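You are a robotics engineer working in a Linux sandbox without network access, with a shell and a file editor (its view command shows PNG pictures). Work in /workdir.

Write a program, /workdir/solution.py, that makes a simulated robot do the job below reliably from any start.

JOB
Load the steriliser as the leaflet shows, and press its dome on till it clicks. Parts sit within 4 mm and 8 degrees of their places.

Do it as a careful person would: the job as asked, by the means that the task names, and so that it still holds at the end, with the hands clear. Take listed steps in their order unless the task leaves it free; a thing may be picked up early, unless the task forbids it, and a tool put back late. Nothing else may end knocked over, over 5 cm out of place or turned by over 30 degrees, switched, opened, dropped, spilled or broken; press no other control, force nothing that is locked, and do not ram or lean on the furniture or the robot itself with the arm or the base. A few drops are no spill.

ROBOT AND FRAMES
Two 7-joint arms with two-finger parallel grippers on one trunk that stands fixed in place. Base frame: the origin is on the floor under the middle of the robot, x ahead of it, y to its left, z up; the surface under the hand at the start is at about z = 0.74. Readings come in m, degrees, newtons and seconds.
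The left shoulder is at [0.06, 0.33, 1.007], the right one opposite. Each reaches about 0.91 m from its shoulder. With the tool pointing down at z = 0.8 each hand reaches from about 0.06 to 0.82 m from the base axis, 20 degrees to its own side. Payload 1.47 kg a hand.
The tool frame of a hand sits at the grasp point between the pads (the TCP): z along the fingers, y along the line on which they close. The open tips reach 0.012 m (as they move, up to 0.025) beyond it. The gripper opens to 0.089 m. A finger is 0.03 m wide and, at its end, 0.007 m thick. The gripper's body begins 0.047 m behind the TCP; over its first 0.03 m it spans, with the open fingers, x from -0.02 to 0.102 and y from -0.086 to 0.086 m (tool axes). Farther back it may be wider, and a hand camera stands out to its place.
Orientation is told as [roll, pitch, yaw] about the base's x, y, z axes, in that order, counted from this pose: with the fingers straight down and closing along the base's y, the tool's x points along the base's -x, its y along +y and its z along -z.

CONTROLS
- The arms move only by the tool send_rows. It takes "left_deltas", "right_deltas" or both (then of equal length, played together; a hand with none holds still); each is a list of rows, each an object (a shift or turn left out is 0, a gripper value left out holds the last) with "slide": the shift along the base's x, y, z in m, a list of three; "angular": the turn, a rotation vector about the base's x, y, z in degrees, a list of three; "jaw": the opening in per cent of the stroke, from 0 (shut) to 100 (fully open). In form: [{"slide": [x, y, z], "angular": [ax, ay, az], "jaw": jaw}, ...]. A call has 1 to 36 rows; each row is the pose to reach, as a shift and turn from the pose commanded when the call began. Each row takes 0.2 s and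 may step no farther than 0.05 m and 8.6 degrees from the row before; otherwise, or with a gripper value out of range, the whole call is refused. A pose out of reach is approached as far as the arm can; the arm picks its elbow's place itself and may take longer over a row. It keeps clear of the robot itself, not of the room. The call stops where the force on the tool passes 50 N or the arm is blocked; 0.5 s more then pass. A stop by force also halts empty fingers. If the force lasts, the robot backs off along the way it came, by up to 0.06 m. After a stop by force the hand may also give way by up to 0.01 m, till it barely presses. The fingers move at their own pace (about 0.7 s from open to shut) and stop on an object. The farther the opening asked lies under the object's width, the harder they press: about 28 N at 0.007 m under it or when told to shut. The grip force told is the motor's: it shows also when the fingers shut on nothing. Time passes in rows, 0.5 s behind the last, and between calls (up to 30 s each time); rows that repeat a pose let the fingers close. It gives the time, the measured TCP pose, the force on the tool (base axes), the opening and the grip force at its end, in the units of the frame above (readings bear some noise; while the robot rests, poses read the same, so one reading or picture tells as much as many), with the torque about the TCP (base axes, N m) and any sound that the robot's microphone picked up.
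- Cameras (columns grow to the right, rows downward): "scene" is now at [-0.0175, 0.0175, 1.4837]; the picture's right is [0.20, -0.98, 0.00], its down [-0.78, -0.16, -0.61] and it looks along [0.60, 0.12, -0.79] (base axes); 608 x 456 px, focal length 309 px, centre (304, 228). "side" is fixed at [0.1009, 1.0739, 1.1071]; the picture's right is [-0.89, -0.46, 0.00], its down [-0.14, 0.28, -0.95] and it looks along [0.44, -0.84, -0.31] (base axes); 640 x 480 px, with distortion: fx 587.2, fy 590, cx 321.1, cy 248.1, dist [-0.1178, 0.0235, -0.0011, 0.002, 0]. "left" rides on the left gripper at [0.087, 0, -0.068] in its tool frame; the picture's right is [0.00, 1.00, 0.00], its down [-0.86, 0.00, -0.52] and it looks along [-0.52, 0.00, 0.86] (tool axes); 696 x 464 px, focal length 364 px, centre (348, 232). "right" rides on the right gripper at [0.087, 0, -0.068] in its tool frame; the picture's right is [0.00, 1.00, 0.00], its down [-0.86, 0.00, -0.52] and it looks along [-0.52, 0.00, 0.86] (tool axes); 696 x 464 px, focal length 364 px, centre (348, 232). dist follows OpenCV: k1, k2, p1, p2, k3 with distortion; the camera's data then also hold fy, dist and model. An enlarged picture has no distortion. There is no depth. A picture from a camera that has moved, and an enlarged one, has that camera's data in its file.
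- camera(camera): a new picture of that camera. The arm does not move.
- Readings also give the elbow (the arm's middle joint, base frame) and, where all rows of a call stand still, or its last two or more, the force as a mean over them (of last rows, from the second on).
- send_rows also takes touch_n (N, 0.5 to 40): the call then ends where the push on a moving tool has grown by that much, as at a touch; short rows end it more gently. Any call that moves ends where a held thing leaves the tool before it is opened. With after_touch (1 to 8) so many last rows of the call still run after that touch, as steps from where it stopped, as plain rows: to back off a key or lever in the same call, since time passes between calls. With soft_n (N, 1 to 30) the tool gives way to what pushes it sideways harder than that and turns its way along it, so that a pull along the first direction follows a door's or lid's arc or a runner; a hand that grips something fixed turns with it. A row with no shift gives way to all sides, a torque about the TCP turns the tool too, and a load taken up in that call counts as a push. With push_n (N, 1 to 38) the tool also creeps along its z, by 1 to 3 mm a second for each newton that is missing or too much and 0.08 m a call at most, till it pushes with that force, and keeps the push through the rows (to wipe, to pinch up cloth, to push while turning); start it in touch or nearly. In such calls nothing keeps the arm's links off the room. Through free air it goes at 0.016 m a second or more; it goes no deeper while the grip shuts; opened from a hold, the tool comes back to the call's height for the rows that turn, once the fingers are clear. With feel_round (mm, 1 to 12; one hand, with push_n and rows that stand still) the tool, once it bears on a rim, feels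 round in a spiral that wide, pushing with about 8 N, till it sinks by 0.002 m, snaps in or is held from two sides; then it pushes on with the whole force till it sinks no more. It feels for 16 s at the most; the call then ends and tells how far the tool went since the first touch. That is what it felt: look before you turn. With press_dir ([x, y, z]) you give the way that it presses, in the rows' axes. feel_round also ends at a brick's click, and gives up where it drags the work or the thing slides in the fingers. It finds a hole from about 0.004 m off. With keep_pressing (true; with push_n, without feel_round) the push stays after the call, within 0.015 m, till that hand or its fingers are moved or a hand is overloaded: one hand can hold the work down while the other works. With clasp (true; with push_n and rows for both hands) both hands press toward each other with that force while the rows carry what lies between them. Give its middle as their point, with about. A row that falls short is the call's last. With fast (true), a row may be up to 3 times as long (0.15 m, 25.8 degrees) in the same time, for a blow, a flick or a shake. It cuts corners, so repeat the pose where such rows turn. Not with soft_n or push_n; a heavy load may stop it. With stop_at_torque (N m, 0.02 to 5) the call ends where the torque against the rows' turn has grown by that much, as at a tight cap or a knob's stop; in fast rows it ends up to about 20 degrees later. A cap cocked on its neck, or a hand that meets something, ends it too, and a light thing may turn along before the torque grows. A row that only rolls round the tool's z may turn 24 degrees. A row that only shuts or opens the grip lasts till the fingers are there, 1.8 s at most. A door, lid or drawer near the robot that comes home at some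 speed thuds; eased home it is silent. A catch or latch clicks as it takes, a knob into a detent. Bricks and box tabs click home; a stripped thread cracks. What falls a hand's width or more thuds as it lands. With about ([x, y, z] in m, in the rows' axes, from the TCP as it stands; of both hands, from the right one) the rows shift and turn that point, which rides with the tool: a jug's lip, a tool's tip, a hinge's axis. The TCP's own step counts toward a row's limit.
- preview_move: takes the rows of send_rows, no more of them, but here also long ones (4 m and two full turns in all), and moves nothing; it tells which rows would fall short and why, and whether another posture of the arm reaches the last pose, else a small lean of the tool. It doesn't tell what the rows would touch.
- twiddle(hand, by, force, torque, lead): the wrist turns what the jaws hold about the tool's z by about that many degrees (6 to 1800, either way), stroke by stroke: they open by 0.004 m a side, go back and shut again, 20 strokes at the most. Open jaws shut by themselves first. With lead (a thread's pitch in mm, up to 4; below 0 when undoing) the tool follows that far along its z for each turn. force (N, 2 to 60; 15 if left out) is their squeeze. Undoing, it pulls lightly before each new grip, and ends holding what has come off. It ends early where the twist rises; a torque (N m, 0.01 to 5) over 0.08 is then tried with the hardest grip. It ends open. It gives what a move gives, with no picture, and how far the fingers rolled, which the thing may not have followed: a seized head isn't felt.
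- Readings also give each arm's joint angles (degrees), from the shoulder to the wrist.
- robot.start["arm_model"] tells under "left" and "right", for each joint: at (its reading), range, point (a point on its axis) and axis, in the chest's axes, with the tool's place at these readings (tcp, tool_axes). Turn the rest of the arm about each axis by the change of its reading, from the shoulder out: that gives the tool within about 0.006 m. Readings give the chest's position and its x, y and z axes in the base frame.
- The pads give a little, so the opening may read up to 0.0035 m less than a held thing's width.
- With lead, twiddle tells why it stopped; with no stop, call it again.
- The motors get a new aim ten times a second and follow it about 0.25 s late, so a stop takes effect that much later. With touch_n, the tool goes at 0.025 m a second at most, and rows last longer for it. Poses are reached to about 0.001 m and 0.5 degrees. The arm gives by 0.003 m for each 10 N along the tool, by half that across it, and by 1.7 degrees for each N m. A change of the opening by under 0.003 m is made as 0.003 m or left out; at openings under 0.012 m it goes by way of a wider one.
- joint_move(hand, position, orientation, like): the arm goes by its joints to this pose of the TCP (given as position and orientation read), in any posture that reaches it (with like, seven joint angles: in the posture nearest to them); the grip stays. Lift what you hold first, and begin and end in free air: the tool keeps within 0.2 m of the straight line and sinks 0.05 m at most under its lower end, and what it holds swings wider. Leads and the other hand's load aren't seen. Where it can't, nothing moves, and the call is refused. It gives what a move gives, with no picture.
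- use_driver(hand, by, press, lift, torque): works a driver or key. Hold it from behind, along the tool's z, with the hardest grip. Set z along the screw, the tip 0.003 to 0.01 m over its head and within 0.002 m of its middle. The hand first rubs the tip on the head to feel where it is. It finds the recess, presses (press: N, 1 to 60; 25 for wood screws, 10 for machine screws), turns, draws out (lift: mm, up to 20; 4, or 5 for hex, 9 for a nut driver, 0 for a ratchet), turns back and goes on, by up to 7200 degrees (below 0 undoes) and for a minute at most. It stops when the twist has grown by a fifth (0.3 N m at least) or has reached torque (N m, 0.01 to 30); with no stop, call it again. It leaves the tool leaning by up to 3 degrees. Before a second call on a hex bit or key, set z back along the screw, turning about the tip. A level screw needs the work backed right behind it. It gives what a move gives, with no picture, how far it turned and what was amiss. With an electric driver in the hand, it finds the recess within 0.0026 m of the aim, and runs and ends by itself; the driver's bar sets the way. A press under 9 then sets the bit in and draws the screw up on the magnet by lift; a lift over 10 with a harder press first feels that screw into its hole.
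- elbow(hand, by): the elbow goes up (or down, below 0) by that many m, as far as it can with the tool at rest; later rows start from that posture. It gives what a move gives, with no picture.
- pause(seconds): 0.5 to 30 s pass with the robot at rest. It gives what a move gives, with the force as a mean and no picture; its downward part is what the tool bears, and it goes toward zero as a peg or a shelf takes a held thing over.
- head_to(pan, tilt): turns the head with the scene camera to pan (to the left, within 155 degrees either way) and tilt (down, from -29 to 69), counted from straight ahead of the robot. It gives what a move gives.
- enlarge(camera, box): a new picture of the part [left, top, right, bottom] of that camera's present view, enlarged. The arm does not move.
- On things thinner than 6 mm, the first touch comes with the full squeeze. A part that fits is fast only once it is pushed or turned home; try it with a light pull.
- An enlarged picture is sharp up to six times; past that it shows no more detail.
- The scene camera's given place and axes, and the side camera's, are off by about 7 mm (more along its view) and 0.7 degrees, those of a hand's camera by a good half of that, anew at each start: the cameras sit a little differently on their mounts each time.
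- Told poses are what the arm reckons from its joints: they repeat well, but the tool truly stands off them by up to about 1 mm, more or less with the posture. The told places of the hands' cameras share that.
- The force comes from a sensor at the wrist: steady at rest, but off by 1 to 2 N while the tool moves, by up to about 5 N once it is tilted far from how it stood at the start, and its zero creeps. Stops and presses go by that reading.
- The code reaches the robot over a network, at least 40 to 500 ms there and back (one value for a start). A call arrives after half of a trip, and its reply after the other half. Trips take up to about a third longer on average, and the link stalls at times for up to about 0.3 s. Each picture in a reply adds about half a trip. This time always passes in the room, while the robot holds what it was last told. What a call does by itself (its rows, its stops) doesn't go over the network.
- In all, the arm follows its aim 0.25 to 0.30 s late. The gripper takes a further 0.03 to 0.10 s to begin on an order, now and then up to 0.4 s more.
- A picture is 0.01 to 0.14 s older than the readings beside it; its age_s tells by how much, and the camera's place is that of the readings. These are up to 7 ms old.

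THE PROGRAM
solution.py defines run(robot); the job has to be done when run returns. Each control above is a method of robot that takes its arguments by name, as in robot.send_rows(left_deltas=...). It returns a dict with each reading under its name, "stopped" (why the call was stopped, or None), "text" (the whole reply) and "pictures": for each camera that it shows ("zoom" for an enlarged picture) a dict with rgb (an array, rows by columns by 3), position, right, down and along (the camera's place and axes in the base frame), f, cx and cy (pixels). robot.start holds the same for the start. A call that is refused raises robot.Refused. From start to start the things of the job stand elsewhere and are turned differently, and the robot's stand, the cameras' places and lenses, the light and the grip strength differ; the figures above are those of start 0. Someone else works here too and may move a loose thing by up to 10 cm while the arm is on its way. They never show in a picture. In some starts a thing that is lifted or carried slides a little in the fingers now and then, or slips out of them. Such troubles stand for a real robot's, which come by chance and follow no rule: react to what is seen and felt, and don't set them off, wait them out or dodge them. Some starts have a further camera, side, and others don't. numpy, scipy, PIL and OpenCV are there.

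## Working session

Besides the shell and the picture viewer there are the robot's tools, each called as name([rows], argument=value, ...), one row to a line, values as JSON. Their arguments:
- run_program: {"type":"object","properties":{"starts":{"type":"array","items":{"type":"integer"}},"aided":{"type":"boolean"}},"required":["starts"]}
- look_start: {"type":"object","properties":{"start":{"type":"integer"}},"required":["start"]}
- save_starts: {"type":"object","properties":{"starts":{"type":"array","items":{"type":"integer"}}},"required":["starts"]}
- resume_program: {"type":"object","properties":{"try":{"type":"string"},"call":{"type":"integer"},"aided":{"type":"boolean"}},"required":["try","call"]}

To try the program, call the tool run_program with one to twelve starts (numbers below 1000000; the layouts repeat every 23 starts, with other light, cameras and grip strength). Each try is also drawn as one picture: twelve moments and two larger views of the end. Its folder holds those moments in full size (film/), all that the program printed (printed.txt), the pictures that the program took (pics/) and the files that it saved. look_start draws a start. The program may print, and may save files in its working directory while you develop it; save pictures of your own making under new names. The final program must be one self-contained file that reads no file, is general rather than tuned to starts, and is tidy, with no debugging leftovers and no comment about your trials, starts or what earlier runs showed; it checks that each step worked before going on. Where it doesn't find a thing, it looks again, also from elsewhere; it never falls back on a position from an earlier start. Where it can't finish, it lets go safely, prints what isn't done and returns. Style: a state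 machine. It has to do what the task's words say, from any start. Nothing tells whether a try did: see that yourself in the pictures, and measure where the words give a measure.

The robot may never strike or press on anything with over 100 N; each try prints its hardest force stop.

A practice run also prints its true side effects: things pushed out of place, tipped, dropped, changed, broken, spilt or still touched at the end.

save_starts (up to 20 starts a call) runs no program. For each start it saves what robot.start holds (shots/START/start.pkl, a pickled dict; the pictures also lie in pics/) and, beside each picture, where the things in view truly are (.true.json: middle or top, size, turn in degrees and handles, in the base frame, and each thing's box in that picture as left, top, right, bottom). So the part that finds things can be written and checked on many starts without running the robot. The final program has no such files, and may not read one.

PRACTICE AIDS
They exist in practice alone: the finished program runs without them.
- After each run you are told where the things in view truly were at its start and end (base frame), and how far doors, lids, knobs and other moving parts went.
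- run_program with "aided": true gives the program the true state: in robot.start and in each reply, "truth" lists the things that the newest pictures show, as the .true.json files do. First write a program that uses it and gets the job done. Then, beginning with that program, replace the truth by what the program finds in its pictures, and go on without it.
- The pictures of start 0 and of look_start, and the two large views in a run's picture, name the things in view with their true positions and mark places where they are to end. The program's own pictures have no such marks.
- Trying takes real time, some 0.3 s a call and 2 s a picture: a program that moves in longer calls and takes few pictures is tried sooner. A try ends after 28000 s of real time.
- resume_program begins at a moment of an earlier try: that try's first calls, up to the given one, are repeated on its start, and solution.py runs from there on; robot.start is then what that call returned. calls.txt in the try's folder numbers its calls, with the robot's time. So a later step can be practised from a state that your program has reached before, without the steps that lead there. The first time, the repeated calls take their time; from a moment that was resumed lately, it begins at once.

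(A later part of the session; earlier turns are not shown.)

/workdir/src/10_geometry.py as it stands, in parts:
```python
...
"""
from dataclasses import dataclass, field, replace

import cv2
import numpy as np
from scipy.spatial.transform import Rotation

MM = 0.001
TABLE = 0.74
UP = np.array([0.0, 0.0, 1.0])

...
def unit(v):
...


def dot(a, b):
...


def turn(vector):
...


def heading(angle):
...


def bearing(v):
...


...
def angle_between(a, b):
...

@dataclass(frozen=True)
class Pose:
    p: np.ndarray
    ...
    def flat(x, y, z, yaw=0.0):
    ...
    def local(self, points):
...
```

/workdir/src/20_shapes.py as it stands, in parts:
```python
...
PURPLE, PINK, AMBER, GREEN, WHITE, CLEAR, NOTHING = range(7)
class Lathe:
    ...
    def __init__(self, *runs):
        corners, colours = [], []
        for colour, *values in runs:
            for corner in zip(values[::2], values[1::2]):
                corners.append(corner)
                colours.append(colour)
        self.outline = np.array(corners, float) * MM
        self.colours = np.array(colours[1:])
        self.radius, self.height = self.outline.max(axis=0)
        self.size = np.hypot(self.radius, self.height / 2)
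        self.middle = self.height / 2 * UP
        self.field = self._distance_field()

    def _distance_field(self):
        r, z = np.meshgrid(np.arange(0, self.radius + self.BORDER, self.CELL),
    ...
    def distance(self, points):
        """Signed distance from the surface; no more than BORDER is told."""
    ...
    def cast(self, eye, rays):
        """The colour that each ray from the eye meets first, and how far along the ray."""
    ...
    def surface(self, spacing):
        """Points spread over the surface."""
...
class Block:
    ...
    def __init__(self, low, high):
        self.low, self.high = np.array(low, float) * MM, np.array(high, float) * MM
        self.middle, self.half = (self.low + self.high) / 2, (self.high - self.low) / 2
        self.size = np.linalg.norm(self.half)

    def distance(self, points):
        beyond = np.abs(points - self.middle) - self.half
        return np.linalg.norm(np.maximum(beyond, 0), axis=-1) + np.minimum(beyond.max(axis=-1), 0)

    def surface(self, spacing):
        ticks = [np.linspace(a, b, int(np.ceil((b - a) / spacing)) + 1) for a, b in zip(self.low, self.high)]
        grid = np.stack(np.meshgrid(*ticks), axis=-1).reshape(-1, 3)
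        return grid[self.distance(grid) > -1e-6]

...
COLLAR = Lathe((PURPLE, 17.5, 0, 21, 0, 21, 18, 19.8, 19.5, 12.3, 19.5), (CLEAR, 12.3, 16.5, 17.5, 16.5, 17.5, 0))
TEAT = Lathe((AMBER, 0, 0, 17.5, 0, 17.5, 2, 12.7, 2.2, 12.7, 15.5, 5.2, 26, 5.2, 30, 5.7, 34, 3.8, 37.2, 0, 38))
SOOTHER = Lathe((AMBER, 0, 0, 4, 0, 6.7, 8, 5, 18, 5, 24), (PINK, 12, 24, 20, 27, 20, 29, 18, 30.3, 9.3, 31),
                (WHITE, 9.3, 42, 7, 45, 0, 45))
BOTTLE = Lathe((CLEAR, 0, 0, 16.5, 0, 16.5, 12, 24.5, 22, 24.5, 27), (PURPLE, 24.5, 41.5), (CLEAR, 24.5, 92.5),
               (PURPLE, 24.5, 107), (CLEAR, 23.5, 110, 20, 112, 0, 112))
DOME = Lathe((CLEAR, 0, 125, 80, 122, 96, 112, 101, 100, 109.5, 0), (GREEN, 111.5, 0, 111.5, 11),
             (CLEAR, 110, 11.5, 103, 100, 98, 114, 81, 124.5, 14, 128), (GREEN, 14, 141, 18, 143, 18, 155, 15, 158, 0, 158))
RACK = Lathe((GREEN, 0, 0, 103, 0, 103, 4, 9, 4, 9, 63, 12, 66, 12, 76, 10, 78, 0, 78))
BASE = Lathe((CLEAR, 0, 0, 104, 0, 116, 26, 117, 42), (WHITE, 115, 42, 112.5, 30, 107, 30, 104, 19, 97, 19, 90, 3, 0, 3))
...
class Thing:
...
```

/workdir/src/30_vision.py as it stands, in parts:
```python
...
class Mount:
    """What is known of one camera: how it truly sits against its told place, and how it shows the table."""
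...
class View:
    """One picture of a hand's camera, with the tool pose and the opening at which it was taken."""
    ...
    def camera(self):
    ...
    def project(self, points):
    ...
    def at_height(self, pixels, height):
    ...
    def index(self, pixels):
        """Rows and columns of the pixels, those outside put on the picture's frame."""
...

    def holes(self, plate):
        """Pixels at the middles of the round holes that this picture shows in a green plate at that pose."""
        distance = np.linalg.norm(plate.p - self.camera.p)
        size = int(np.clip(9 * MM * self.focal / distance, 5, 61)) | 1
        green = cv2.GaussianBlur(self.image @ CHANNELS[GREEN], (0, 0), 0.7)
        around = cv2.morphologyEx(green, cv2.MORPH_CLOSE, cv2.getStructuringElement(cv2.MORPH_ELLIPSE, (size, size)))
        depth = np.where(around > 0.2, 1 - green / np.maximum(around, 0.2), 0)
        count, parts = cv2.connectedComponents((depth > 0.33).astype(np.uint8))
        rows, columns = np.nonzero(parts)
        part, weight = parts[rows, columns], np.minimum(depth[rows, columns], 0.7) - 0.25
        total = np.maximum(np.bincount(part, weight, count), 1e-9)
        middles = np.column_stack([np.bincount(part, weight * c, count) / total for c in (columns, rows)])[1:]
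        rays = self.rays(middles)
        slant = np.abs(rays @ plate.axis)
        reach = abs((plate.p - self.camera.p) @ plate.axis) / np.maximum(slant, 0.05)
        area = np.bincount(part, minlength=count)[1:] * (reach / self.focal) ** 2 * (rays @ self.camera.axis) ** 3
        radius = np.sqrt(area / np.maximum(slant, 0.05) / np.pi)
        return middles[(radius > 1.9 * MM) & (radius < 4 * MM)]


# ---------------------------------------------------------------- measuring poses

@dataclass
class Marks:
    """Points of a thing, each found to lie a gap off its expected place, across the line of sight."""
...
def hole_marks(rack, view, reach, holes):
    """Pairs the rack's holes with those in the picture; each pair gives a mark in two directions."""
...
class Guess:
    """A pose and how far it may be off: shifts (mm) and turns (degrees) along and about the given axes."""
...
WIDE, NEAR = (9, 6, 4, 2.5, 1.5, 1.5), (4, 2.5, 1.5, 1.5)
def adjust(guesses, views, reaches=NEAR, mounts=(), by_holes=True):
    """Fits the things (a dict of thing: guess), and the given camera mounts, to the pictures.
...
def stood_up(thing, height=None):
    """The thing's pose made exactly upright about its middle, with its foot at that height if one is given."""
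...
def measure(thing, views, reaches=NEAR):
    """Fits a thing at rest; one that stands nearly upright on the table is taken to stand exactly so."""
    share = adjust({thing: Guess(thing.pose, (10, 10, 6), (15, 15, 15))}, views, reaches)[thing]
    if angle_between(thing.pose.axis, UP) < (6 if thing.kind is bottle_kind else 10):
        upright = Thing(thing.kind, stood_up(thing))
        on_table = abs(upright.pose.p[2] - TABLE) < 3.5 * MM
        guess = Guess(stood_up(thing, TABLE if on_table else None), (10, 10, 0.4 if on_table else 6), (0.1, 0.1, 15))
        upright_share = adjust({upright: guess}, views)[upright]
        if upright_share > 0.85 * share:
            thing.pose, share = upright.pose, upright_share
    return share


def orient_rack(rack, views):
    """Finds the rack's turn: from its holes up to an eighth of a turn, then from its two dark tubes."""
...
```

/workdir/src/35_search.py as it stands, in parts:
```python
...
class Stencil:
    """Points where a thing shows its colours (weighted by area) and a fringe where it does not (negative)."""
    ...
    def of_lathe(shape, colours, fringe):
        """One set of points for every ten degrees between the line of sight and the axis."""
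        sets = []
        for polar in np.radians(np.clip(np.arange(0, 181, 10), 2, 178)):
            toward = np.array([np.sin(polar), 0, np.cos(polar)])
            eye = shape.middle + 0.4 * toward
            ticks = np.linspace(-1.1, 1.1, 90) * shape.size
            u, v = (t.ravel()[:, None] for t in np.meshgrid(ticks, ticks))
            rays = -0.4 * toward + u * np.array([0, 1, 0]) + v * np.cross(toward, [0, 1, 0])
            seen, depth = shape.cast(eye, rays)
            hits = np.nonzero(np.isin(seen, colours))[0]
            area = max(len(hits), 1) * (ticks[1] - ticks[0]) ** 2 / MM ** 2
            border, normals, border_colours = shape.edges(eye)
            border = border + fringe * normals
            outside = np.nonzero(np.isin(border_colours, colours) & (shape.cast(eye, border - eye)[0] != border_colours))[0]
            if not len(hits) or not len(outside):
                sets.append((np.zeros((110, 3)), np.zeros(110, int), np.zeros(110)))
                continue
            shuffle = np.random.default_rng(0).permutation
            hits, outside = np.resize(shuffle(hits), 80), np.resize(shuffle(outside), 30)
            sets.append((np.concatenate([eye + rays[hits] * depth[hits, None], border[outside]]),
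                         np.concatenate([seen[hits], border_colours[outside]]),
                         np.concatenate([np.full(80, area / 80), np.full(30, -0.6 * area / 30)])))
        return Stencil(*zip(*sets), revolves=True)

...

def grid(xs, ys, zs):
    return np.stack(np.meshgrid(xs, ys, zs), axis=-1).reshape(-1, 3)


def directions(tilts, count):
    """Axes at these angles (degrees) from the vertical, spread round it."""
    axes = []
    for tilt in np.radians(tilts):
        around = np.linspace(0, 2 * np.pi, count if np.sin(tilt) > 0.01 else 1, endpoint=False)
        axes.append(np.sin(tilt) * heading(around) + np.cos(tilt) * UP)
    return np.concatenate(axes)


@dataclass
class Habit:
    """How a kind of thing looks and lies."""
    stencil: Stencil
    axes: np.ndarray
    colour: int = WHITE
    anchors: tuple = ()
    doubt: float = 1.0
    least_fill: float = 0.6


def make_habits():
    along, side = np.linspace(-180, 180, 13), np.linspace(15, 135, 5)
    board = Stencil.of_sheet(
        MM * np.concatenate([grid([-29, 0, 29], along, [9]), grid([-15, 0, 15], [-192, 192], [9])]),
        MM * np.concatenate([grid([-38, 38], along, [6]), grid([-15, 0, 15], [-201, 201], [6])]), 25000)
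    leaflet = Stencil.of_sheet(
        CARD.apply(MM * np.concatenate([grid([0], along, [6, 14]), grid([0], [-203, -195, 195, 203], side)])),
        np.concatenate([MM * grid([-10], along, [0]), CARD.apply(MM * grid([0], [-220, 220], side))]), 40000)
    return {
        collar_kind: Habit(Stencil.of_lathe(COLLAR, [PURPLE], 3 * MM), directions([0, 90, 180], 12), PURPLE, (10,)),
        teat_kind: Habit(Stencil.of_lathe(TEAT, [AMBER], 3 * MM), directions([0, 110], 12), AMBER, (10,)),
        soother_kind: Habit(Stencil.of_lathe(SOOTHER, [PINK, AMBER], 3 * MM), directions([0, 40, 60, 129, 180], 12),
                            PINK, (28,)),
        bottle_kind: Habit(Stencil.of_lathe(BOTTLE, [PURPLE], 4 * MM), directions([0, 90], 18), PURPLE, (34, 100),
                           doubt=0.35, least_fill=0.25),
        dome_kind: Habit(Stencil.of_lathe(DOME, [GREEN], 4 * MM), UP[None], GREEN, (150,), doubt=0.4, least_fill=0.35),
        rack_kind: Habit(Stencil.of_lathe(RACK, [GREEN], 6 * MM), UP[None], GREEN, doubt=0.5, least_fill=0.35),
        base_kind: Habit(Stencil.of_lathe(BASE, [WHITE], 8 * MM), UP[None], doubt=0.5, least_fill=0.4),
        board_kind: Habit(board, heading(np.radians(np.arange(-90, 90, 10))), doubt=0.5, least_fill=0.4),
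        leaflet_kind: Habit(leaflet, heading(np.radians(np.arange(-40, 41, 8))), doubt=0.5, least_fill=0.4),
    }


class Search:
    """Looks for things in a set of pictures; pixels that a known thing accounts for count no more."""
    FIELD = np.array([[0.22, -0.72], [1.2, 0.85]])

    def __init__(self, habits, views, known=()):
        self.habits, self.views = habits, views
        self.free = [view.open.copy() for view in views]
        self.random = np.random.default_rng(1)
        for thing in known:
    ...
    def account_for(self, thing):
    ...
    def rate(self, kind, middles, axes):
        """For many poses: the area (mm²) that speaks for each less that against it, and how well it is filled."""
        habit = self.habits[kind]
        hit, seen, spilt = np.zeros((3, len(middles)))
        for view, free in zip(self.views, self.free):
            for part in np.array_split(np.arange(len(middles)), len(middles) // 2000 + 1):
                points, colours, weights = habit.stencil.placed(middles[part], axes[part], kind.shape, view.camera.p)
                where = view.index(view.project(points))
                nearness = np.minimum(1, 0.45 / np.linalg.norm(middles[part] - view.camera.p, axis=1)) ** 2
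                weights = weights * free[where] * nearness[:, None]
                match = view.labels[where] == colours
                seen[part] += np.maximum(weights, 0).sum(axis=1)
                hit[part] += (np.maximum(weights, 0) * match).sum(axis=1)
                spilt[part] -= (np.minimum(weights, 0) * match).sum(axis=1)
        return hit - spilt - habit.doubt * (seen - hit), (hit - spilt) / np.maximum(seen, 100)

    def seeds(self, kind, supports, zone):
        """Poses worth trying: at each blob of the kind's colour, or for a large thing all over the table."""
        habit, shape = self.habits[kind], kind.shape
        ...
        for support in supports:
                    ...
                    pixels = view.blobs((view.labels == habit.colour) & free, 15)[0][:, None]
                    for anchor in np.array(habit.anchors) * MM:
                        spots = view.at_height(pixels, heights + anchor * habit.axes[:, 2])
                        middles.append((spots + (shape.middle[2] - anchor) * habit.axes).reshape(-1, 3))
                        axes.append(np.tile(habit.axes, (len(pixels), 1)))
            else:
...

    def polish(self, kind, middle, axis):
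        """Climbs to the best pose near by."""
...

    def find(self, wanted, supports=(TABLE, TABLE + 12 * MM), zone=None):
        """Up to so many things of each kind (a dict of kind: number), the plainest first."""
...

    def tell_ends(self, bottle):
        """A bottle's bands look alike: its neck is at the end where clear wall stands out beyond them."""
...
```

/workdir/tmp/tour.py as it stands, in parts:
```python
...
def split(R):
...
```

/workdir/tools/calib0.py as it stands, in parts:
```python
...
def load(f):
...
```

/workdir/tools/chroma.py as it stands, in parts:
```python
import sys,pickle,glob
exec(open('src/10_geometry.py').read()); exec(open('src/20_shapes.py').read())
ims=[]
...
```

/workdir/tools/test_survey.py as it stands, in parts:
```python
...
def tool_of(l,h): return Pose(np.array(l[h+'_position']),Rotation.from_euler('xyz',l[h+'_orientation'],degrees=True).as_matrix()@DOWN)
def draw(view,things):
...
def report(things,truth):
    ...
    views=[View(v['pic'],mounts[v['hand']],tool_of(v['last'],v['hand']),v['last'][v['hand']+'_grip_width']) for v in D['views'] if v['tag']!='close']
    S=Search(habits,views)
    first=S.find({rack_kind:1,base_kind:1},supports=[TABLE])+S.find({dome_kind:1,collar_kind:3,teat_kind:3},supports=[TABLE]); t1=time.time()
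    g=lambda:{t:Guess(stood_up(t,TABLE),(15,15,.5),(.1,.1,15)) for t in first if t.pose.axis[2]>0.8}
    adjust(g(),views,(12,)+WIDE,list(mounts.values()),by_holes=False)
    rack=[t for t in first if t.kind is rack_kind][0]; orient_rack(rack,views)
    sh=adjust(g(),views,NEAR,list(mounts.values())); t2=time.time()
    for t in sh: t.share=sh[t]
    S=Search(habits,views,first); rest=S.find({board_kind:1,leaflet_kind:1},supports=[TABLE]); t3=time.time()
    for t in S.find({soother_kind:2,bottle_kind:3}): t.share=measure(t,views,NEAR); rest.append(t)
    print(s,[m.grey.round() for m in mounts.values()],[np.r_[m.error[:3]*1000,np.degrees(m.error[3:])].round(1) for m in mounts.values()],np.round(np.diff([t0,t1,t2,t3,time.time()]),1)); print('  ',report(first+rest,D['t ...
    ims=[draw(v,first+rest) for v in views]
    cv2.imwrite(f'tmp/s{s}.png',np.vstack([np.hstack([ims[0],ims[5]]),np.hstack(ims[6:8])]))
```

View /workdir/tmp/m.png

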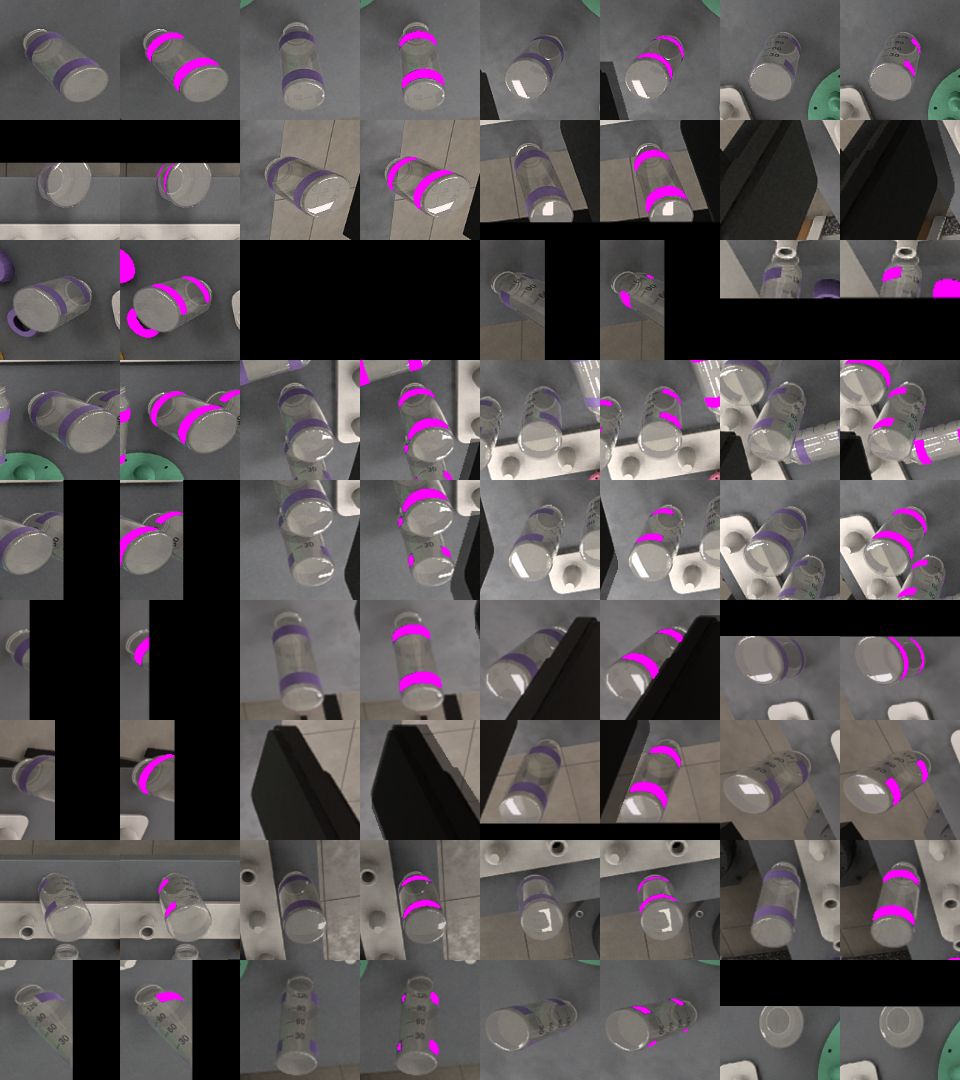

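```bash
cd /workdir && cat > tools/dbg_b2.py <<'EOF'
import sys
exec(open('tools/test_survey.py').read().split("if __name__")[0])
habits=make_habits()
for s in sys.argv[1:]:
    D=pickle.load(open(f'runs/007_start{s}/views.pkl','rb')); mounts={h:Mount() for h in('left','right')}
    views=[View(v['pic'],mounts[v['hand']],tool_of(v['last'],v['hand']),v['last'][v['hand']+'_grip_width']) for v in D['views'] if v['tag']!='close']
    K={'bottle collar':collar_kind,'latex teat':teat_kind,'steriliser base':base_kind,'peg rack':rack_kind,'steriliser dome':dome_kind}
    things=[Thing(K[t['name']],Pose.flat(*t['centre'][:2],TABLE,np.radians(t['yaw']))) for t in D['truth'] if t['name'] in K]
    adjust({t:Guess(t.pose,(1,1,.5),(.1,.1,1)) for t in things},views,(12,)+WIDE,list(mounts.values()),by_holes=False)
    S=Search(habits,views,things)
    for t in D['truth']:
        if t['name']!='upturned bottle' or t['tilt']: continue
        c=np.array(t['centre'])
        print(s,c,np.round(S.rate(bottle_kind,c[None],UP[None]),2).ravel(),np.round(S.polish(bottle_kind,c,UP)[:2],2),[np.round(Search(habits,[v],things).rate(bottle_kind,c[None],UP[None])).ravel()[0] for v in views])
    rack=[t for t in things if t.kind is rack_kind][0]
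    for v in views:
        h=v.holes(rack.pose); m=hole_marks(rack,v,0.004,h)
        if m.sought: print('   holes',len(h),m.sought//2,len(m.gaps)//2,np.abs(m.gaps).mean() if len(m.gaps) else 0)
EOF
python3 tools/dbg_b2.py 1 9 6 15
```

```text
1 [0.545 0.497 0.796] [1.76107e+03 6.70000e-01] [1.93742e+03 7.20000e-01] [np.float64(540.0), np.float64(0.0), np.float64(0.0), np.float64(0.0), np.float64(0.0), np.float64(847.0), np.float64(407.0), np.float64(-33.0)]
1 [0.334 0.292 0.796] [1.57054e+03 8.50000e-01] [1.62881e+03 8.80000e-01] [np.float64(33.0), np.float64(0.0), np.float64(0.0), np.float64(0.0), np.float64(172.0), np.float64(810.0), np.float64(556.0), np.float64(0.0)]
1 [0.398 0.01  0.796] [1.58588e+03 6.10000e-01] [1.76129e+03 6.40000e-01] [np.float64(430.0), np.float64(537.0), np.float64(-21.0), np.float64(-9.0), np.float64(589.0), np.float64(0.0), np.float64(39.0), np.float64(21.0)]
   holes 1 24 0 0
   holes 0 3 0 0
   holes 3 21 0 0
   holes 15 24 14 0.0002450395224866791
   holes 24 24 24 0.00019358670111366556
   holes 3 24 2 0.0007633363500515207
9 [0.478 0.419 0.796] [1.75693e+03 6.30000e-01] [1.91496e+03 6.60000e-01] [np.float64(778.0), np.float64(0.0), np.float64(0.0), np.float64(0.0), np.float64(0.0), np.float64(731.0), np.float64(86.0), np.float64(162.0)]
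9 [0.476 0.498 0.796] [7.1066e+02 4.4000e-01] [8.0293e+02 4.6000e-01] [np.float64(10.0), np.float64(0.0), np.float64(0.0), np.float64(0.0), np.float64(0.0), np.float64(-135.0), np.float64(252.0), np.float64(584.0)]
   holes 3 21 0 0
   holes 2 9 0 0
   holes 0 24 0 0
   holes 19 24 19 0.00031794063479130005
   holes 2 24 1 0.0005044847441796212
6 [0.607 0.539 0.796] [5.5873e+02 4.0000e-01] [6.8846e+02 4.3000e-01] [np.float64(38.0), np.float64(0.0), np.float64(0.0), np.float64(0.0), np.float64(0.0), np.float64(-43.0), np.float64(276.0), np.float64(287.0)]
6 [0.409 0.291 0.796] [1.17497e+03 6.10000e-01] [1.28447e+03 6.40000e-01] [np.float64(77.0), np.float64(0.0), np.float64(0.0), np.float64(0.0), np.float64(141.0), np.float64(466.0), np.float64(417.0), np.float64(75.0)]
   holes 3 24 0 0
   holes 0 1 0 0
   holes 3 14 0 0
   holes 1 24 0 0
   holes 0 24 0 0
   holes 1 24 0 0
15 [0.51  0.655 0.796] [1.44013e+03 8.00000e-01] [1.5549e+03 8.4000e-01] [np.float64(151.0), np.float64(0.0), np.float64(0.0), np.float64(0.0), np.float64(0.0), np.float64(538.0), np.float64(465.0), np.float64(286.0)]
15 [0.383 0.561 0.796] [9.2761e+02 6.2000e-01] [1.08086e+03 6.80000e-01] [np.float64(239.0), np.float64(0.0), np.float64(0.0), np.float64(0.0), np.float64(0.0), np.float64(0.0), np.float64(511.0), np.float64(178.0)]
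   holes 0 15 0 0
   holes 3 3 0 0
   holes 0 1 0 0
   holes 3 24 0 0
   holes 7 24 7 0.00015765624298229747
   holes 5 24 5 0.00021722633025000925
```

```bash
cd /workdir && cat > tools/dbg_h.py <<'EOF'
import sys
exec(open('tools/test_survey.py').read().split("if __name__")[0])
tiles=[]
for s in sys.argv[1:]:
    D=pickle.load(open(f'runs/007_start{s}/views.pkl','rb')); mounts={h:Mount() for h in('left','right')}
    views=[View(v['pic'],mounts[v['hand']],tool_of(v['last'],v['hand']),v['last'][v['hand']+'_grip_width']) for v in D['views'] if v['tag']!='close']
    c=np.array([t for t in D['truth'] if t['name']=='peg rack'][0]['centre']); c[2]=TABLE; row=[]
    for v in views[6:8]:
        u=v.project(c); r=0.11*v.focal/v.camera.local(c)[2]
        M=np.array([[r/150,0,u[0]-r],[0,r/150,u[1]-r]])
        im=np.clip(v.image*85,0,255).astype(np.uint8)[...,::-1].copy()
        g=cv2.cvtColor(np.clip((v.image@CHANNELS[GREEN])*300,0,255).astype(np.uint8),cv2.COLOR_GRAY2BGR)
        row+=[cv2.warpAffine(x,M,(300,300),flags=cv2.WARP_INVERSE_MAP|cv2.INTER_LINEAR) for x in(im,g)]
    tiles.append(np.hstack(row))
cv2.imwrite('tmp/m.png',np.vstack(tiles))
EOF
python3 tools/dbg_h.py 1 6 15
```

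```text
(no output)
```

View /workdir/tmp/m.png

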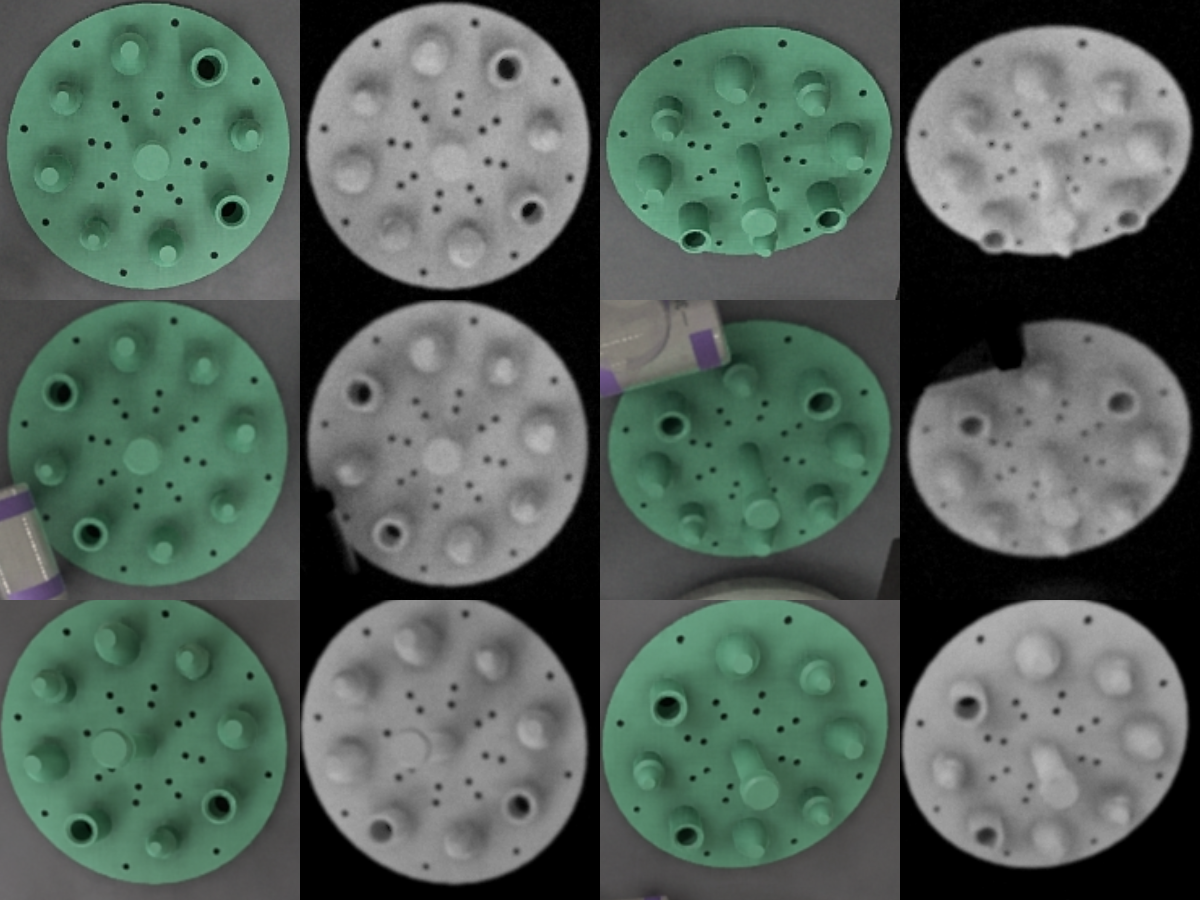

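```bash
cd /workdir && python3 -c "import numpy,scipy,cv2,sys;print(numpy.__version__,scipy.__version__,cv2.__version__,sys.version)" && python3 - <<'EOF'
import re
p='src/10_geometry.py'; s=open(p).read()
s=s.replace('''from dataclasses import dataclass, field, replace
''','''from dataclasses import dataclass, field, replace
from enum import Enum, auto
from functools import cached_property
''')
a=s.index('@dataclass(frozen=True)\nclass Pose')
s=s[:a]+'''def grid(xs, ys, zs):
    return np.stack(np.meshgrid(xs, ys, zs), axis=-1).reshape(-1, 3)


def directions(tilts, count):
    """Axes at these angles (degrees) from the vertical, spread round it."""
    axes = []
    for tilt in np.radians(tilts):
        around = np.linspace(0, 2 * np.pi, count if np.sin(tilt) > 0.01 else 1, endpoint=False)
        axes.append(np.sin(tilt) * heading(around) + np.cos(tilt) * UP)
    return np.concatenate(axes)


@dataclass(frozen=True, eq=False)
class Pose:
    """A place and its axes, or an array of them."""
    p: np.ndarray
    R: np.ndarray

    @staticmethod
    def along(p, axis):
        """With z along the axis and y level."""
        R = Rotation.from_euler("ZY", [bearing(axis), angle_between(axis, UP) * DEGREE]).as_matrix()
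        return Pose(np.asarray(p, float), R)

    @staticmethod
    def flat(x, y, z, yaw=0.0):
        return Pose(np.array([x, y, z], float), turn(yaw * UP))

    @property
    def axis(self):
        return self.R[..., 2]

    @property
    def tilt(self):
        return angle_between(self.axis, UP)

    def __getitem__(self, which):
        return Pose(self.p[which], self.R[which])

    def __mul__(self, other):
        return Pose(self.p + (self.R @ other.p[..., None])[..., 0], self.R @ other.R)

    def inverse(self):
        R = np.swapaxes(self.R, -1, -2)
        return Pose(-(R @ self.p[..., None])[..., 0], R)

    def apply(self, points):
        return points @ np.swapaxes(self.R, -1, -2) + (self.p if self.p.ndim == 1 else self.p[..., None, :])

    def local(self, points):
        return (points - self.p) @ self.R

    def moved(self, shift):
        return Pose(self.p + shift, self.R)

    def turned(self, vector, centre):
        R = turn(vector)
        return Pose(centre + R @ (self.p - centre), R @ self.R)

    def angle_to(self, other):
        return np.degrees(Rotation.from_matrix(other.R @ np.swapaxes(self.R, -1, -2)).magnitude())


def attitude(azimuth, roll, lean):
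    """Tool axes with the camera on the side of the azimuth and the fingers leaning that way from straight down."""
    angles = np.stack(np.broadcast_arrays(azimuth, roll, -lean), axis=-1)
    return Rotation.from_euler("ZXY", angles).as_matrix() @ np.diag([1.0, -1.0, -1.0])


def attitude_angles(R):
    """Azimuth, roll and lean of tool axes."""
    return bearing(R[..., 1]) + np.pi / 2, -np.arcsin(np.clip(R[..., 2, 1], -1, 1)), np.arctan2(R[..., 2, 0], -R[..., 2, 2])
'''
s=s.replace("MM = 0.001\n","MM = 0.001\nDEGREE = np.pi / 180\n")
open(p,'w').write(s)

p='src/20_shapes.py'; s=open(p).read()
s=s.replace('''        self.field = self._distance_field()

    def _distance_field(self):''','''
    @cached_property
    def skin(self):
        return self.surface(1.8 * MM)

    @cached_property
    def field(self):''')
s=s.replace('''        self.size = np.linalg.norm(self.half)
''','''        self.size = np.linalg.norm(self.half)

    @cached_property
    def skin(self):
        return self.surface(2.5 * MM)
''')
s=s.replace('''        grid = np.stack(np.meshgrid(*ticks), axis=-1).reshape(-1, 3)
        return grid[self.distance(grid) > -1e-6]''','''        points = grid(*ticks)
        return points[self.distance(points) > -1e-6]''')
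open(p,'w').write(s)

p='src/30_vision.py'; s=open(p).read()
a=s.index('    def holes(self, plate):'); b=s.index('# ---------------------------------------------------------------- measuring poses')
s=s[:a]+'''    def holes(self, plate):
        """Pixels at the middles of the dark round holes that this picture shows in a green plate at that pose."""
        height = abs((plate.p - self.camera.p) @ plate.axis)
        size = int(np.clip(10 * MM * self.focal / height, 5, 61)) | 1
        disc = cv2.getStructuringElement(cv2.MORPH_ELLIPSE, (size, size))
        light = cv2.GaussianBlur(self.image[..., 1], (0, 0), 0.6)
        depth = 1 - light / np.maximum(cv2.morphologyEx(light, cv2.MORPH_CLOSE, disc), 0.2)
        in_green = cv2.morphologyEx((self.labels == GREEN).astype(np.uint8), cv2.MORPH_CLOSE, disc) > 0
        count, parts = cv2.connectedComponents(((depth > 0.3) & in_green).astype(np.uint8))
        rows, columns = np.nonzero(parts)
        part, weight = parts[rows, columns], np.minimum(depth[rows, columns], 0.6) - 0.25
        total = np.maximum(np.bincount(part, weight, count), 1e-9)
        middles = np.column_stack([np.bincount(part, weight * c, count) / total for c in (columns, rows)])[1:]
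        rays = self.rays(middles)
        slant = np.maximum(np.abs(rays @ plate.axis), 0.05)
        area = np.bincount(part, minlength=count)[1:] * (height / self.focal) ** 2 * (rays @ self.camera.axis / slant) ** 3
        radius = np.sqrt(area / np.pi)
        return middles[(radius > 1.4 * MM) & (radius < 4 * MM)]


'''+s[b:]
s=s.replace("if angle_between(thing.pose.axis, UP) < (6","if thing.pose.tilt < (6")
open(p,'w').write(s)

p='src/35_search.py'; s=open(p).read()
a=s.index('def grid(xs'); b=s.index('@dataclass\nclass Habit')
s=s[:a]+s[b:]
s=s.replace('''            outside = np.nonzero(np.isin(border_colours, colours) & (shape.cast(eye, border - eye)[0] != border_colours))[0]
''','''            beside = shape.cast(eye, border - eye)[0]
            outside = np.nonzero(np.isin(border_colours, colours[:2]) & (beside != border_colours))[0]
''')
s=s.replace("    doubt: float = 1.0\n","")
a=s.index('    return {\n        collar_kind'); b=s.index('class Search')
s=s[:a]+'''    return {
        collar_kind: Habit(Stencil.of_lathe(COLLAR, [PURPLE], 3 * MM), directions([0, 35, 90, 180], 12), PURPLE, [(0, 10)]),
        teat_kind: Habit(Stencil.of_lathe(TEAT, [AMBER], 3 * MM), directions([0, 45, 110], 12), AMBER, [(0, 12)]),
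        soother_kind: Habit(Stencil.of_lathe(SOOTHER, [PINK, AMBER, WHITE], 3 * MM), directions([0, 40, 60, 129, 180], 12),
                            PINK, [(0, 28)], 0.5),
        bottle_kind: Habit(Stencil.of_lathe(BOTTLE, [PURPLE], 4 * MM), directions([0, 90], 24), PURPLE,
                           [(19, 34), (19, 100)], 0.25),
        dome_kind: Habit(Stencil.of_lathe(DOME, [GREEN], 4 * MM), UP[None], GREEN, [(0, 150)], 0.3),
        rack_kind: Habit(Stencil.of_lathe(RACK, [GREEN], 6 * MM), UP[None], least_fill=0.35),
        base_kind: Habit(Stencil.of_lathe(BASE, [WHITE], 8 * MM), UP[None], least_fill=0.4),
        board_kind: Habit(board, heading(np.radians(np.arange(-90, 90, 10))), least_fill=0.4),
        leaflet_kind: Habit(leaflet, heading(np.radians(np.arange(-40, 41, 8))), least_fill=0.4),
    }


'''+s[b:]
s=s.replace('''    """How a kind of thing looks and lies."""''','''    """How a kind of thing looks and lies; anchors (radius, height in mm) are the middles of its coloured patches."""''')
s=s.replace("anchors: tuple = ()","anchors: list = ()")
s=s.replace('''        """For many poses: the area (mm²) that speaks for each less that against it, and how well it is filled."""''','''        """For many poses: how much of its colours each accounts for (mm², less if it is ill filled), and its fill."""''')
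s=s.replace('''        return hit - spilt - habit.doubt * (seen - hit), (hit - spilt) / np.maximum(seen, 100)
''','''        area = np.maximum(hit - spilt, 0)
        fill = area / np.maximum(seen, 100)
        return area * fill, fill
''')
s=s.replace('''                    for anchor in np.array(habit.anchors) * MM:
                        spots = view.at_height(pixels, heights + anchor * habit.axes[:, 2])
                        middles.append((spots + (shape.middle[2] - anchor) * habit.axes).reshape(-1, 3))
''','''                    back = -view.rays(pixels)
                    outward = unit(back - dot(back, habit.axes)[..., None] * habit.axes)
                    for radius, height in np.array(habit.anchors) * MM:
                        patch = radius * outward + height * habit.axes
                        origins = view.at_height(pixels, heights + patch[..., 2]) - patch
                        middles.append((origins + shape.middle[2] * habit.axes).reshape(-1, 3))
''')
a=s.index('    def find(self'); b=s.index('    def tell_ends')
s=s[:a]+'''    def best_of(self, kind, middles, axes):
        """Tries each way of lying at the most promising spots; gives the merit and pose of the best, or None."""
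        merits = self.rate(kind, middles, axes)[0]
        offers = []
        for _ in range(3):
            if not np.any(merits > 20):
                break
            near = np.linalg.norm(middles - middles[np.argmax(merits)], axis=1) < max(0.02, 0.3 * kind.shape.size)
            for slope in np.unique(axes[near & (merits > 0.3 * merits.max()), 2]):
                seed = np.argmax(merits * near * (axes[:, 2] == slope))
                offers.append(self.polish(kind, middles[seed], axes[seed]))
            merits[near] = 0
        offers = [offer for offer in offers if offer[0] > 100 and offer[1] > self.habits[kind].least_fill]
        if not offers:
            return None
        merit, _, middle, axis = max(offers, key=lambda offer: offer[0])
        pose = Pose.along(middle, axis) if self.habits[kind].stencil.revolves else Pose.flat(*middle, bearing(axis))
        return merit, Thing(kind, pose.moved(-pose.R @ kind.shape.middle))

    def find(self, wanted, supports=(TABLE, TABLE + 12 * MM), zone=None):
        """Looks for the kinds in the list (one entry a thing) and takes the plainest first."""
        wanted, found = list(wanted), []
        pools = {kind: self.seeds(kind, supports, zone) for kind in dict.fromkeys(wanted)}
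        offers = {kind: self.best_of(kind, *pool) for kind, pool in pools.items()}
        while any(offers.values()):
            thing = max(filter(None, offers.values()), key=lambda offer: offer[0])[1]
            if thing.kind is bottle_kind:
                self.tell_ends(thing)
            self.account_for(thing)
            found.append(thing)
            wanted.remove(thing.kind)
            for kind, offer in offers.items():
                if offer and (kind is thing.kind or np.linalg.norm(offer[1].middle - thing.middle) < 0.15):
                    offers[kind] = self.best_of(kind, *pools[kind]) if kind in wanted else None
        return found

'''+s[b:]
open(p,'w').write(s)

p='tools/test_survey.py'; s=open(p).read()
a=s.index("    S=Search(habits,views)\n"); b=s.index("    print(s,[m.grey")
s=s[:a]+'''    S=Search(habits,views)
    first=S.find([rack_kind,base_kind],supports=[TABLE])+S.find([dome_kind]+3*[collar_kind,teat_kind],supports=[TABLE]); t1=time.time()
    g=lambda:{t:Guess(stood_up(t,TABLE),(15,15,.5),(.1,.1,15)) for t in first if t.pose.axis[2]>0.8}
    adjust(g(),views,(12,)+WIDE,list(mounts.values()),by_holes=False)
    S=Search(habits,views)
    first=S.find([rack_kind,base_kind],supports=[TABLE])+S.find([dome_kind]+3*[collar_kind,teat_kind,bottle_kind]+2*[soother_kind])
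    rack=[t for t in first if t.kind is rack_kind][0]; orient_rack(rack,views)
    for t in first: t.share=measure(t,views,NEAR)
    t2=time.time()
    S=Search(habits,views,first); rest=S.find([board_kind,leaflet_kind],supports=[TABLE]); t3=time.time()
'''+s[b:]
s=s.replace("print('  ',report(first+rest,D['truth']))","print('  ',len(first+rest),report(first+rest,D['truth']))").replace("[m.grey.round() for m in mounts.values()],","")
open(p,'w').write(s)
EOF
python3 tools/test_survey.py 1 2 4 6 9 12 15 2>&1 | tail -30
```

```text
2.3.5 1.16.1 4.12.0 3.13.15 (main, Aug  5 2026, 12:25:43) [GCC 15.3.0]
habits 0.6496479511260986
1 [array([ 2.4,  0.3, -2.4,  0.1, -0.1, -0.1]), array([ 1.3,  0.3, -3.7,  0.2,  0.1,  0.2])] [3.8 7.1 2.4 0. ]
   16 base [-1.0 0.6 -0.8] s0.98; rack [-0.7 0.8 -0.7] y0.3 s0.95; dome [-1.3 0.2 -0.1] s0.68; teat [-1.1 1.0 0.6] s0.98; collar [-1.4 1.1 0.0] s0.97; collar [-1.6 0.5 -0.5] s0.95; collar [-1.4 1.0 -0.2] s0.88; soother [-1.5 -0.0 -0.1] T41/40 s0.96; soother [-1.5 0.1 0.3] T41/40 s0.91; bottle [-0.8 0.1 -0.4] s0.57; bottle [-0.6 0.5 -0.1] s0.68; bottle [-0.9 0.4 0.1] s0.57; teat [-2.1 0.3 -0.1] s0.96; teat [-2.6 1.0 0.1] s0.94; board [-2.1 0.4 0.0] y-0.5; leaflet [-4.8 1.8 0.0] y-0.1
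2 [array([ 1.8, -3.5,  4.9,  0.1, -0.2, -0.1]), array([ 0.8,  1.8, -1.9,  0.1, -0.3, -0. ])] [3.8 8.6 3.3 0. ]
   16 base [-0.2 2.1 -0.4] s0.82; rack [0.1 0.8 -0.5] y0.1 s0.94; dome [-0.4 1.0 -0.3] s0.68; collar [-0.7 1.6 -0.0] s0.95; collar [-0.8 2.0 -0.2] s0.93; soother [-0.3 2.4 1.1] T59/59 s0.82; teat [-1.0 1.5 0.6] s0.93; teat [-0.9 2.3 0.8] s0.95; collar [-1.2 2.1 -0.3] s0.94; soother [-0.1 0.7 0.3] T40/40 s0.92; teat [-1.2 1.1 0.2] s1.00; bottle [0.2 1.5 -0.8] s0.60; bottle [0.8 1.8 -0.2] s0.69; bottle [0.0 1.4 -0.3] s0.56; board [-1.7 1.6 0.0] y0.2; leaflet [1.052 0.144 0.742] y4
4 [array([ 0.2, -0.5, -5.3,  0. ,  0.2, -0.4]), array([ 1.1, -2.2,  8.9,  0.7,  0.1, -0.1])] [2.9 7.8 3.5 0. ]
   15 base [0.6 1.8 -0.7] s0.84; rack [-0.1 2.7 -0.2] y0.5 s0.86; collar [0.5 1.2 -0.3] s0.89; collar [-0.5 0.8 -0.1] s0.89; collar [0.3 0.5 -0.3] s0.90; bottle [-0.2 1.6 -0.1] T91/90 s0.78; teat [0.3 0.5 0.4] s1.00; teat [0.5 0.3 0.5] s1.00; teat [0.2 -0.0 0.3] s1.00; soother [-1.1 1.7 2.1] s0.90; soother [-0.5 2.1 1.1] T40/40 s0.88; bottle [-0.7 1.3 0.0] s0.56; bottle [-0.6 1.9 0.2] s0.31; board [-0.1 1.5 0.0] y0.2; leaflet [1.077 0.309 0.742] y9
6 [array([ 0.3,  1.9, -8.7,  0.2,  0.2, -0.3]), array([ 1.3, -0.7, -3.2,  0.4, -0.3, -0.4])] [3.9 9.5 3.8 0. ]
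   16 base [0.6 0.6 -0.4] s0.95; rack [1.0 0.7 0.4] y-0.5 s0.90; dome [0.9 -0.5 -0.2] s0.63; collar [0.8 -0.2 -0.4] s0.96; collar [0.6 0.1 -0.2] s0.90; soother [0.6 0.7 1.8] s0.92; collar [0.7 0.4 -0.3] s0.94; teat [-0.2 0.5 0.8] s0.96; teat [0.8 -0.2 0.2] s0.95; teat [0.6 -0.4 0.1] s0.92; soother [0.4 0.5 0.3] s0.87; bottle [0.7 0.5 0.3] T92/89 s0.43; bottle [0.4 0.5 -0.2] s0.51; bottle [0.6 1.0 0.2] s0.41; board [-0.4 -0.6 0.0] y-0.1; leaflet [1.004 0.149 0.742] y-13
9 [array([-1.1,  5. ,  2.1,  0. , -0.1, -0.2]), array([-2. , -4.2,  1.5, -0.2,  0. ,  0.1])] [4.  8.1 2.5 0. ]
   16 base [0.3 0.7 -0.9] s0.94; rack [0.3 0.2 -0.6] y-0.4 s0.95; dome [-0.4 0.9 0.0] s0.66; bottle [0.5 0.1 -1.9] T88/90 s0.63; collar [-0.1 1.2 -0.1] s0.93; collar [0.6 1.0 -0.1] s0.95; teat [-0.6 1.7 0.4] s0.99; teat [0.1 1.1 0.6] s0.96; collar [-0.4 1.3 -0.5] s0.94; teat [-0.7 1.7 0.6] s1.00; soother [-0.0 0.5 -0.2] s0.82; bottle [0.5 -0.3 -0.2] s0.57; soother [0.8 1.4 0.1] s0.85; bottle [0.3 0.2 -0.1] s0.45; leaflet [-2.6 1.4 0.0] y-0.0; board [-0.3 -34.4 0.0] y-1.1
12 [array([ 0.9, -0.2,  3.8,  0.1, -0.2, -0.1]), array([-1.3, -1.8, -3.3,  0.2, -0.7,  0.2])] [3.1 6.9 2.5 0. ]
   16 base [1.0 0.4 -0.9] s0.95; rack [0.2 -0.2 -0.3] y-0.4 s0.92; dome [0.7 0.9 0.2] s0.64; collar [1.0 0.4 -0.3] s0.92; collar [1.1 1.5 -0.5] s0.90; teat [0.8 0.7 0.6] s0.96; collar [0.4 1.2 -0.5] s0.89; soother [0.5 -0.2 -0.5] T130/129 s0.79; teat [0.7 0.8 0.3] s0.92; teat [1.1 1.1 0.4] s0.91; soother [1.1 0.4 -0.2] s0.84; bottle [-0.1 -1.1 -0.1] s0.59; bottle [-0.0 -0.6 -0.1] s0.72; bottle [0.3 0.0 -0.4] s0.42; board [-0.2 1.9 0.0] y-0.0; leaflet [0.958 0.162 0.742] y-2
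15 [array([ 2.2,  2. , -1.7, -0.2,  0.4, -0.5]), array([ 0.7, -0.4,  3.8, -0.4, -0.3,  0. ])] [4.  7.8 2.6 0. ]
   16 base [-2.4 0.3 -0.9] s0.97; rack [-1.7 -0.6 -0.4] y0.2 s0.89; dome [-1.8 0.3 -0.1] s0.66; teat [-1.6 -0.5 0.5] s0.98; collar [-1.3 0.2 -0.2] s0.96; collar [-2.1 -0.2 -0.3] s0.95; collar [-1.9 -0.4 -0.3] s0.94; soother [-1.6 0.1 0.1] s0.87; teat [-1.8 0.4 0.8] s0.99; teat [-1.9 -0.2 0.5] s1.00; soother [-1.9 -0.0 0.6] T58/59 s0.76; bottle [-1.8 -0.1 -1.4] T92/90 s0.42; bottle [-1.1 -0.7 -0.1] s0.75; bottle [-1.9 -0.3 0.0] s0.60; board [-3.6 1.1 0.0] y0.0; leaflet [-3.1 7.6 0.0] y0.4
```

```bash
cd /workdir && cat > tools/dbg_v.py <<'EOF'
import sys
exec(open('tools/test_survey.py').read().split("if __name__")[0])
COL=np.array([(255,0,255),(120,120,255),(0,200,255),(0,255,0),(255,255,255),(0,0,0),(60,60,60)],np.uint8)
rows=[]
for a in sys.argv[1:]:
    s,idx=a.split(':')
    D=pickle.load(open(f'runs/007_start{s}/views.pkl','rb')); mounts={h:Mount() for h in('left','right')}
    views=[View(v['pic'],mounts[v['hand']],tool_of(v['last'],v['hand']),v['last'][v['hand']+'_grip_width']) for v in D['views'] if v['tag']!='close']
    vs=[views[int(i)] for i in idx]
    rows+=[np.hstack([draw(v,[]) for v in vs]),np.hstack([COL[v.labels] for v in vs])]
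cv2.imwrite('tmp/m.png',cv2.resize(np.vstack(rows),None,fx=.55,fy=.55,interpolation=cv2.INTER_AREA))
EOF
python3 tools/dbg_v.py 4:1234 9:0567
```

```text
(no output)
```

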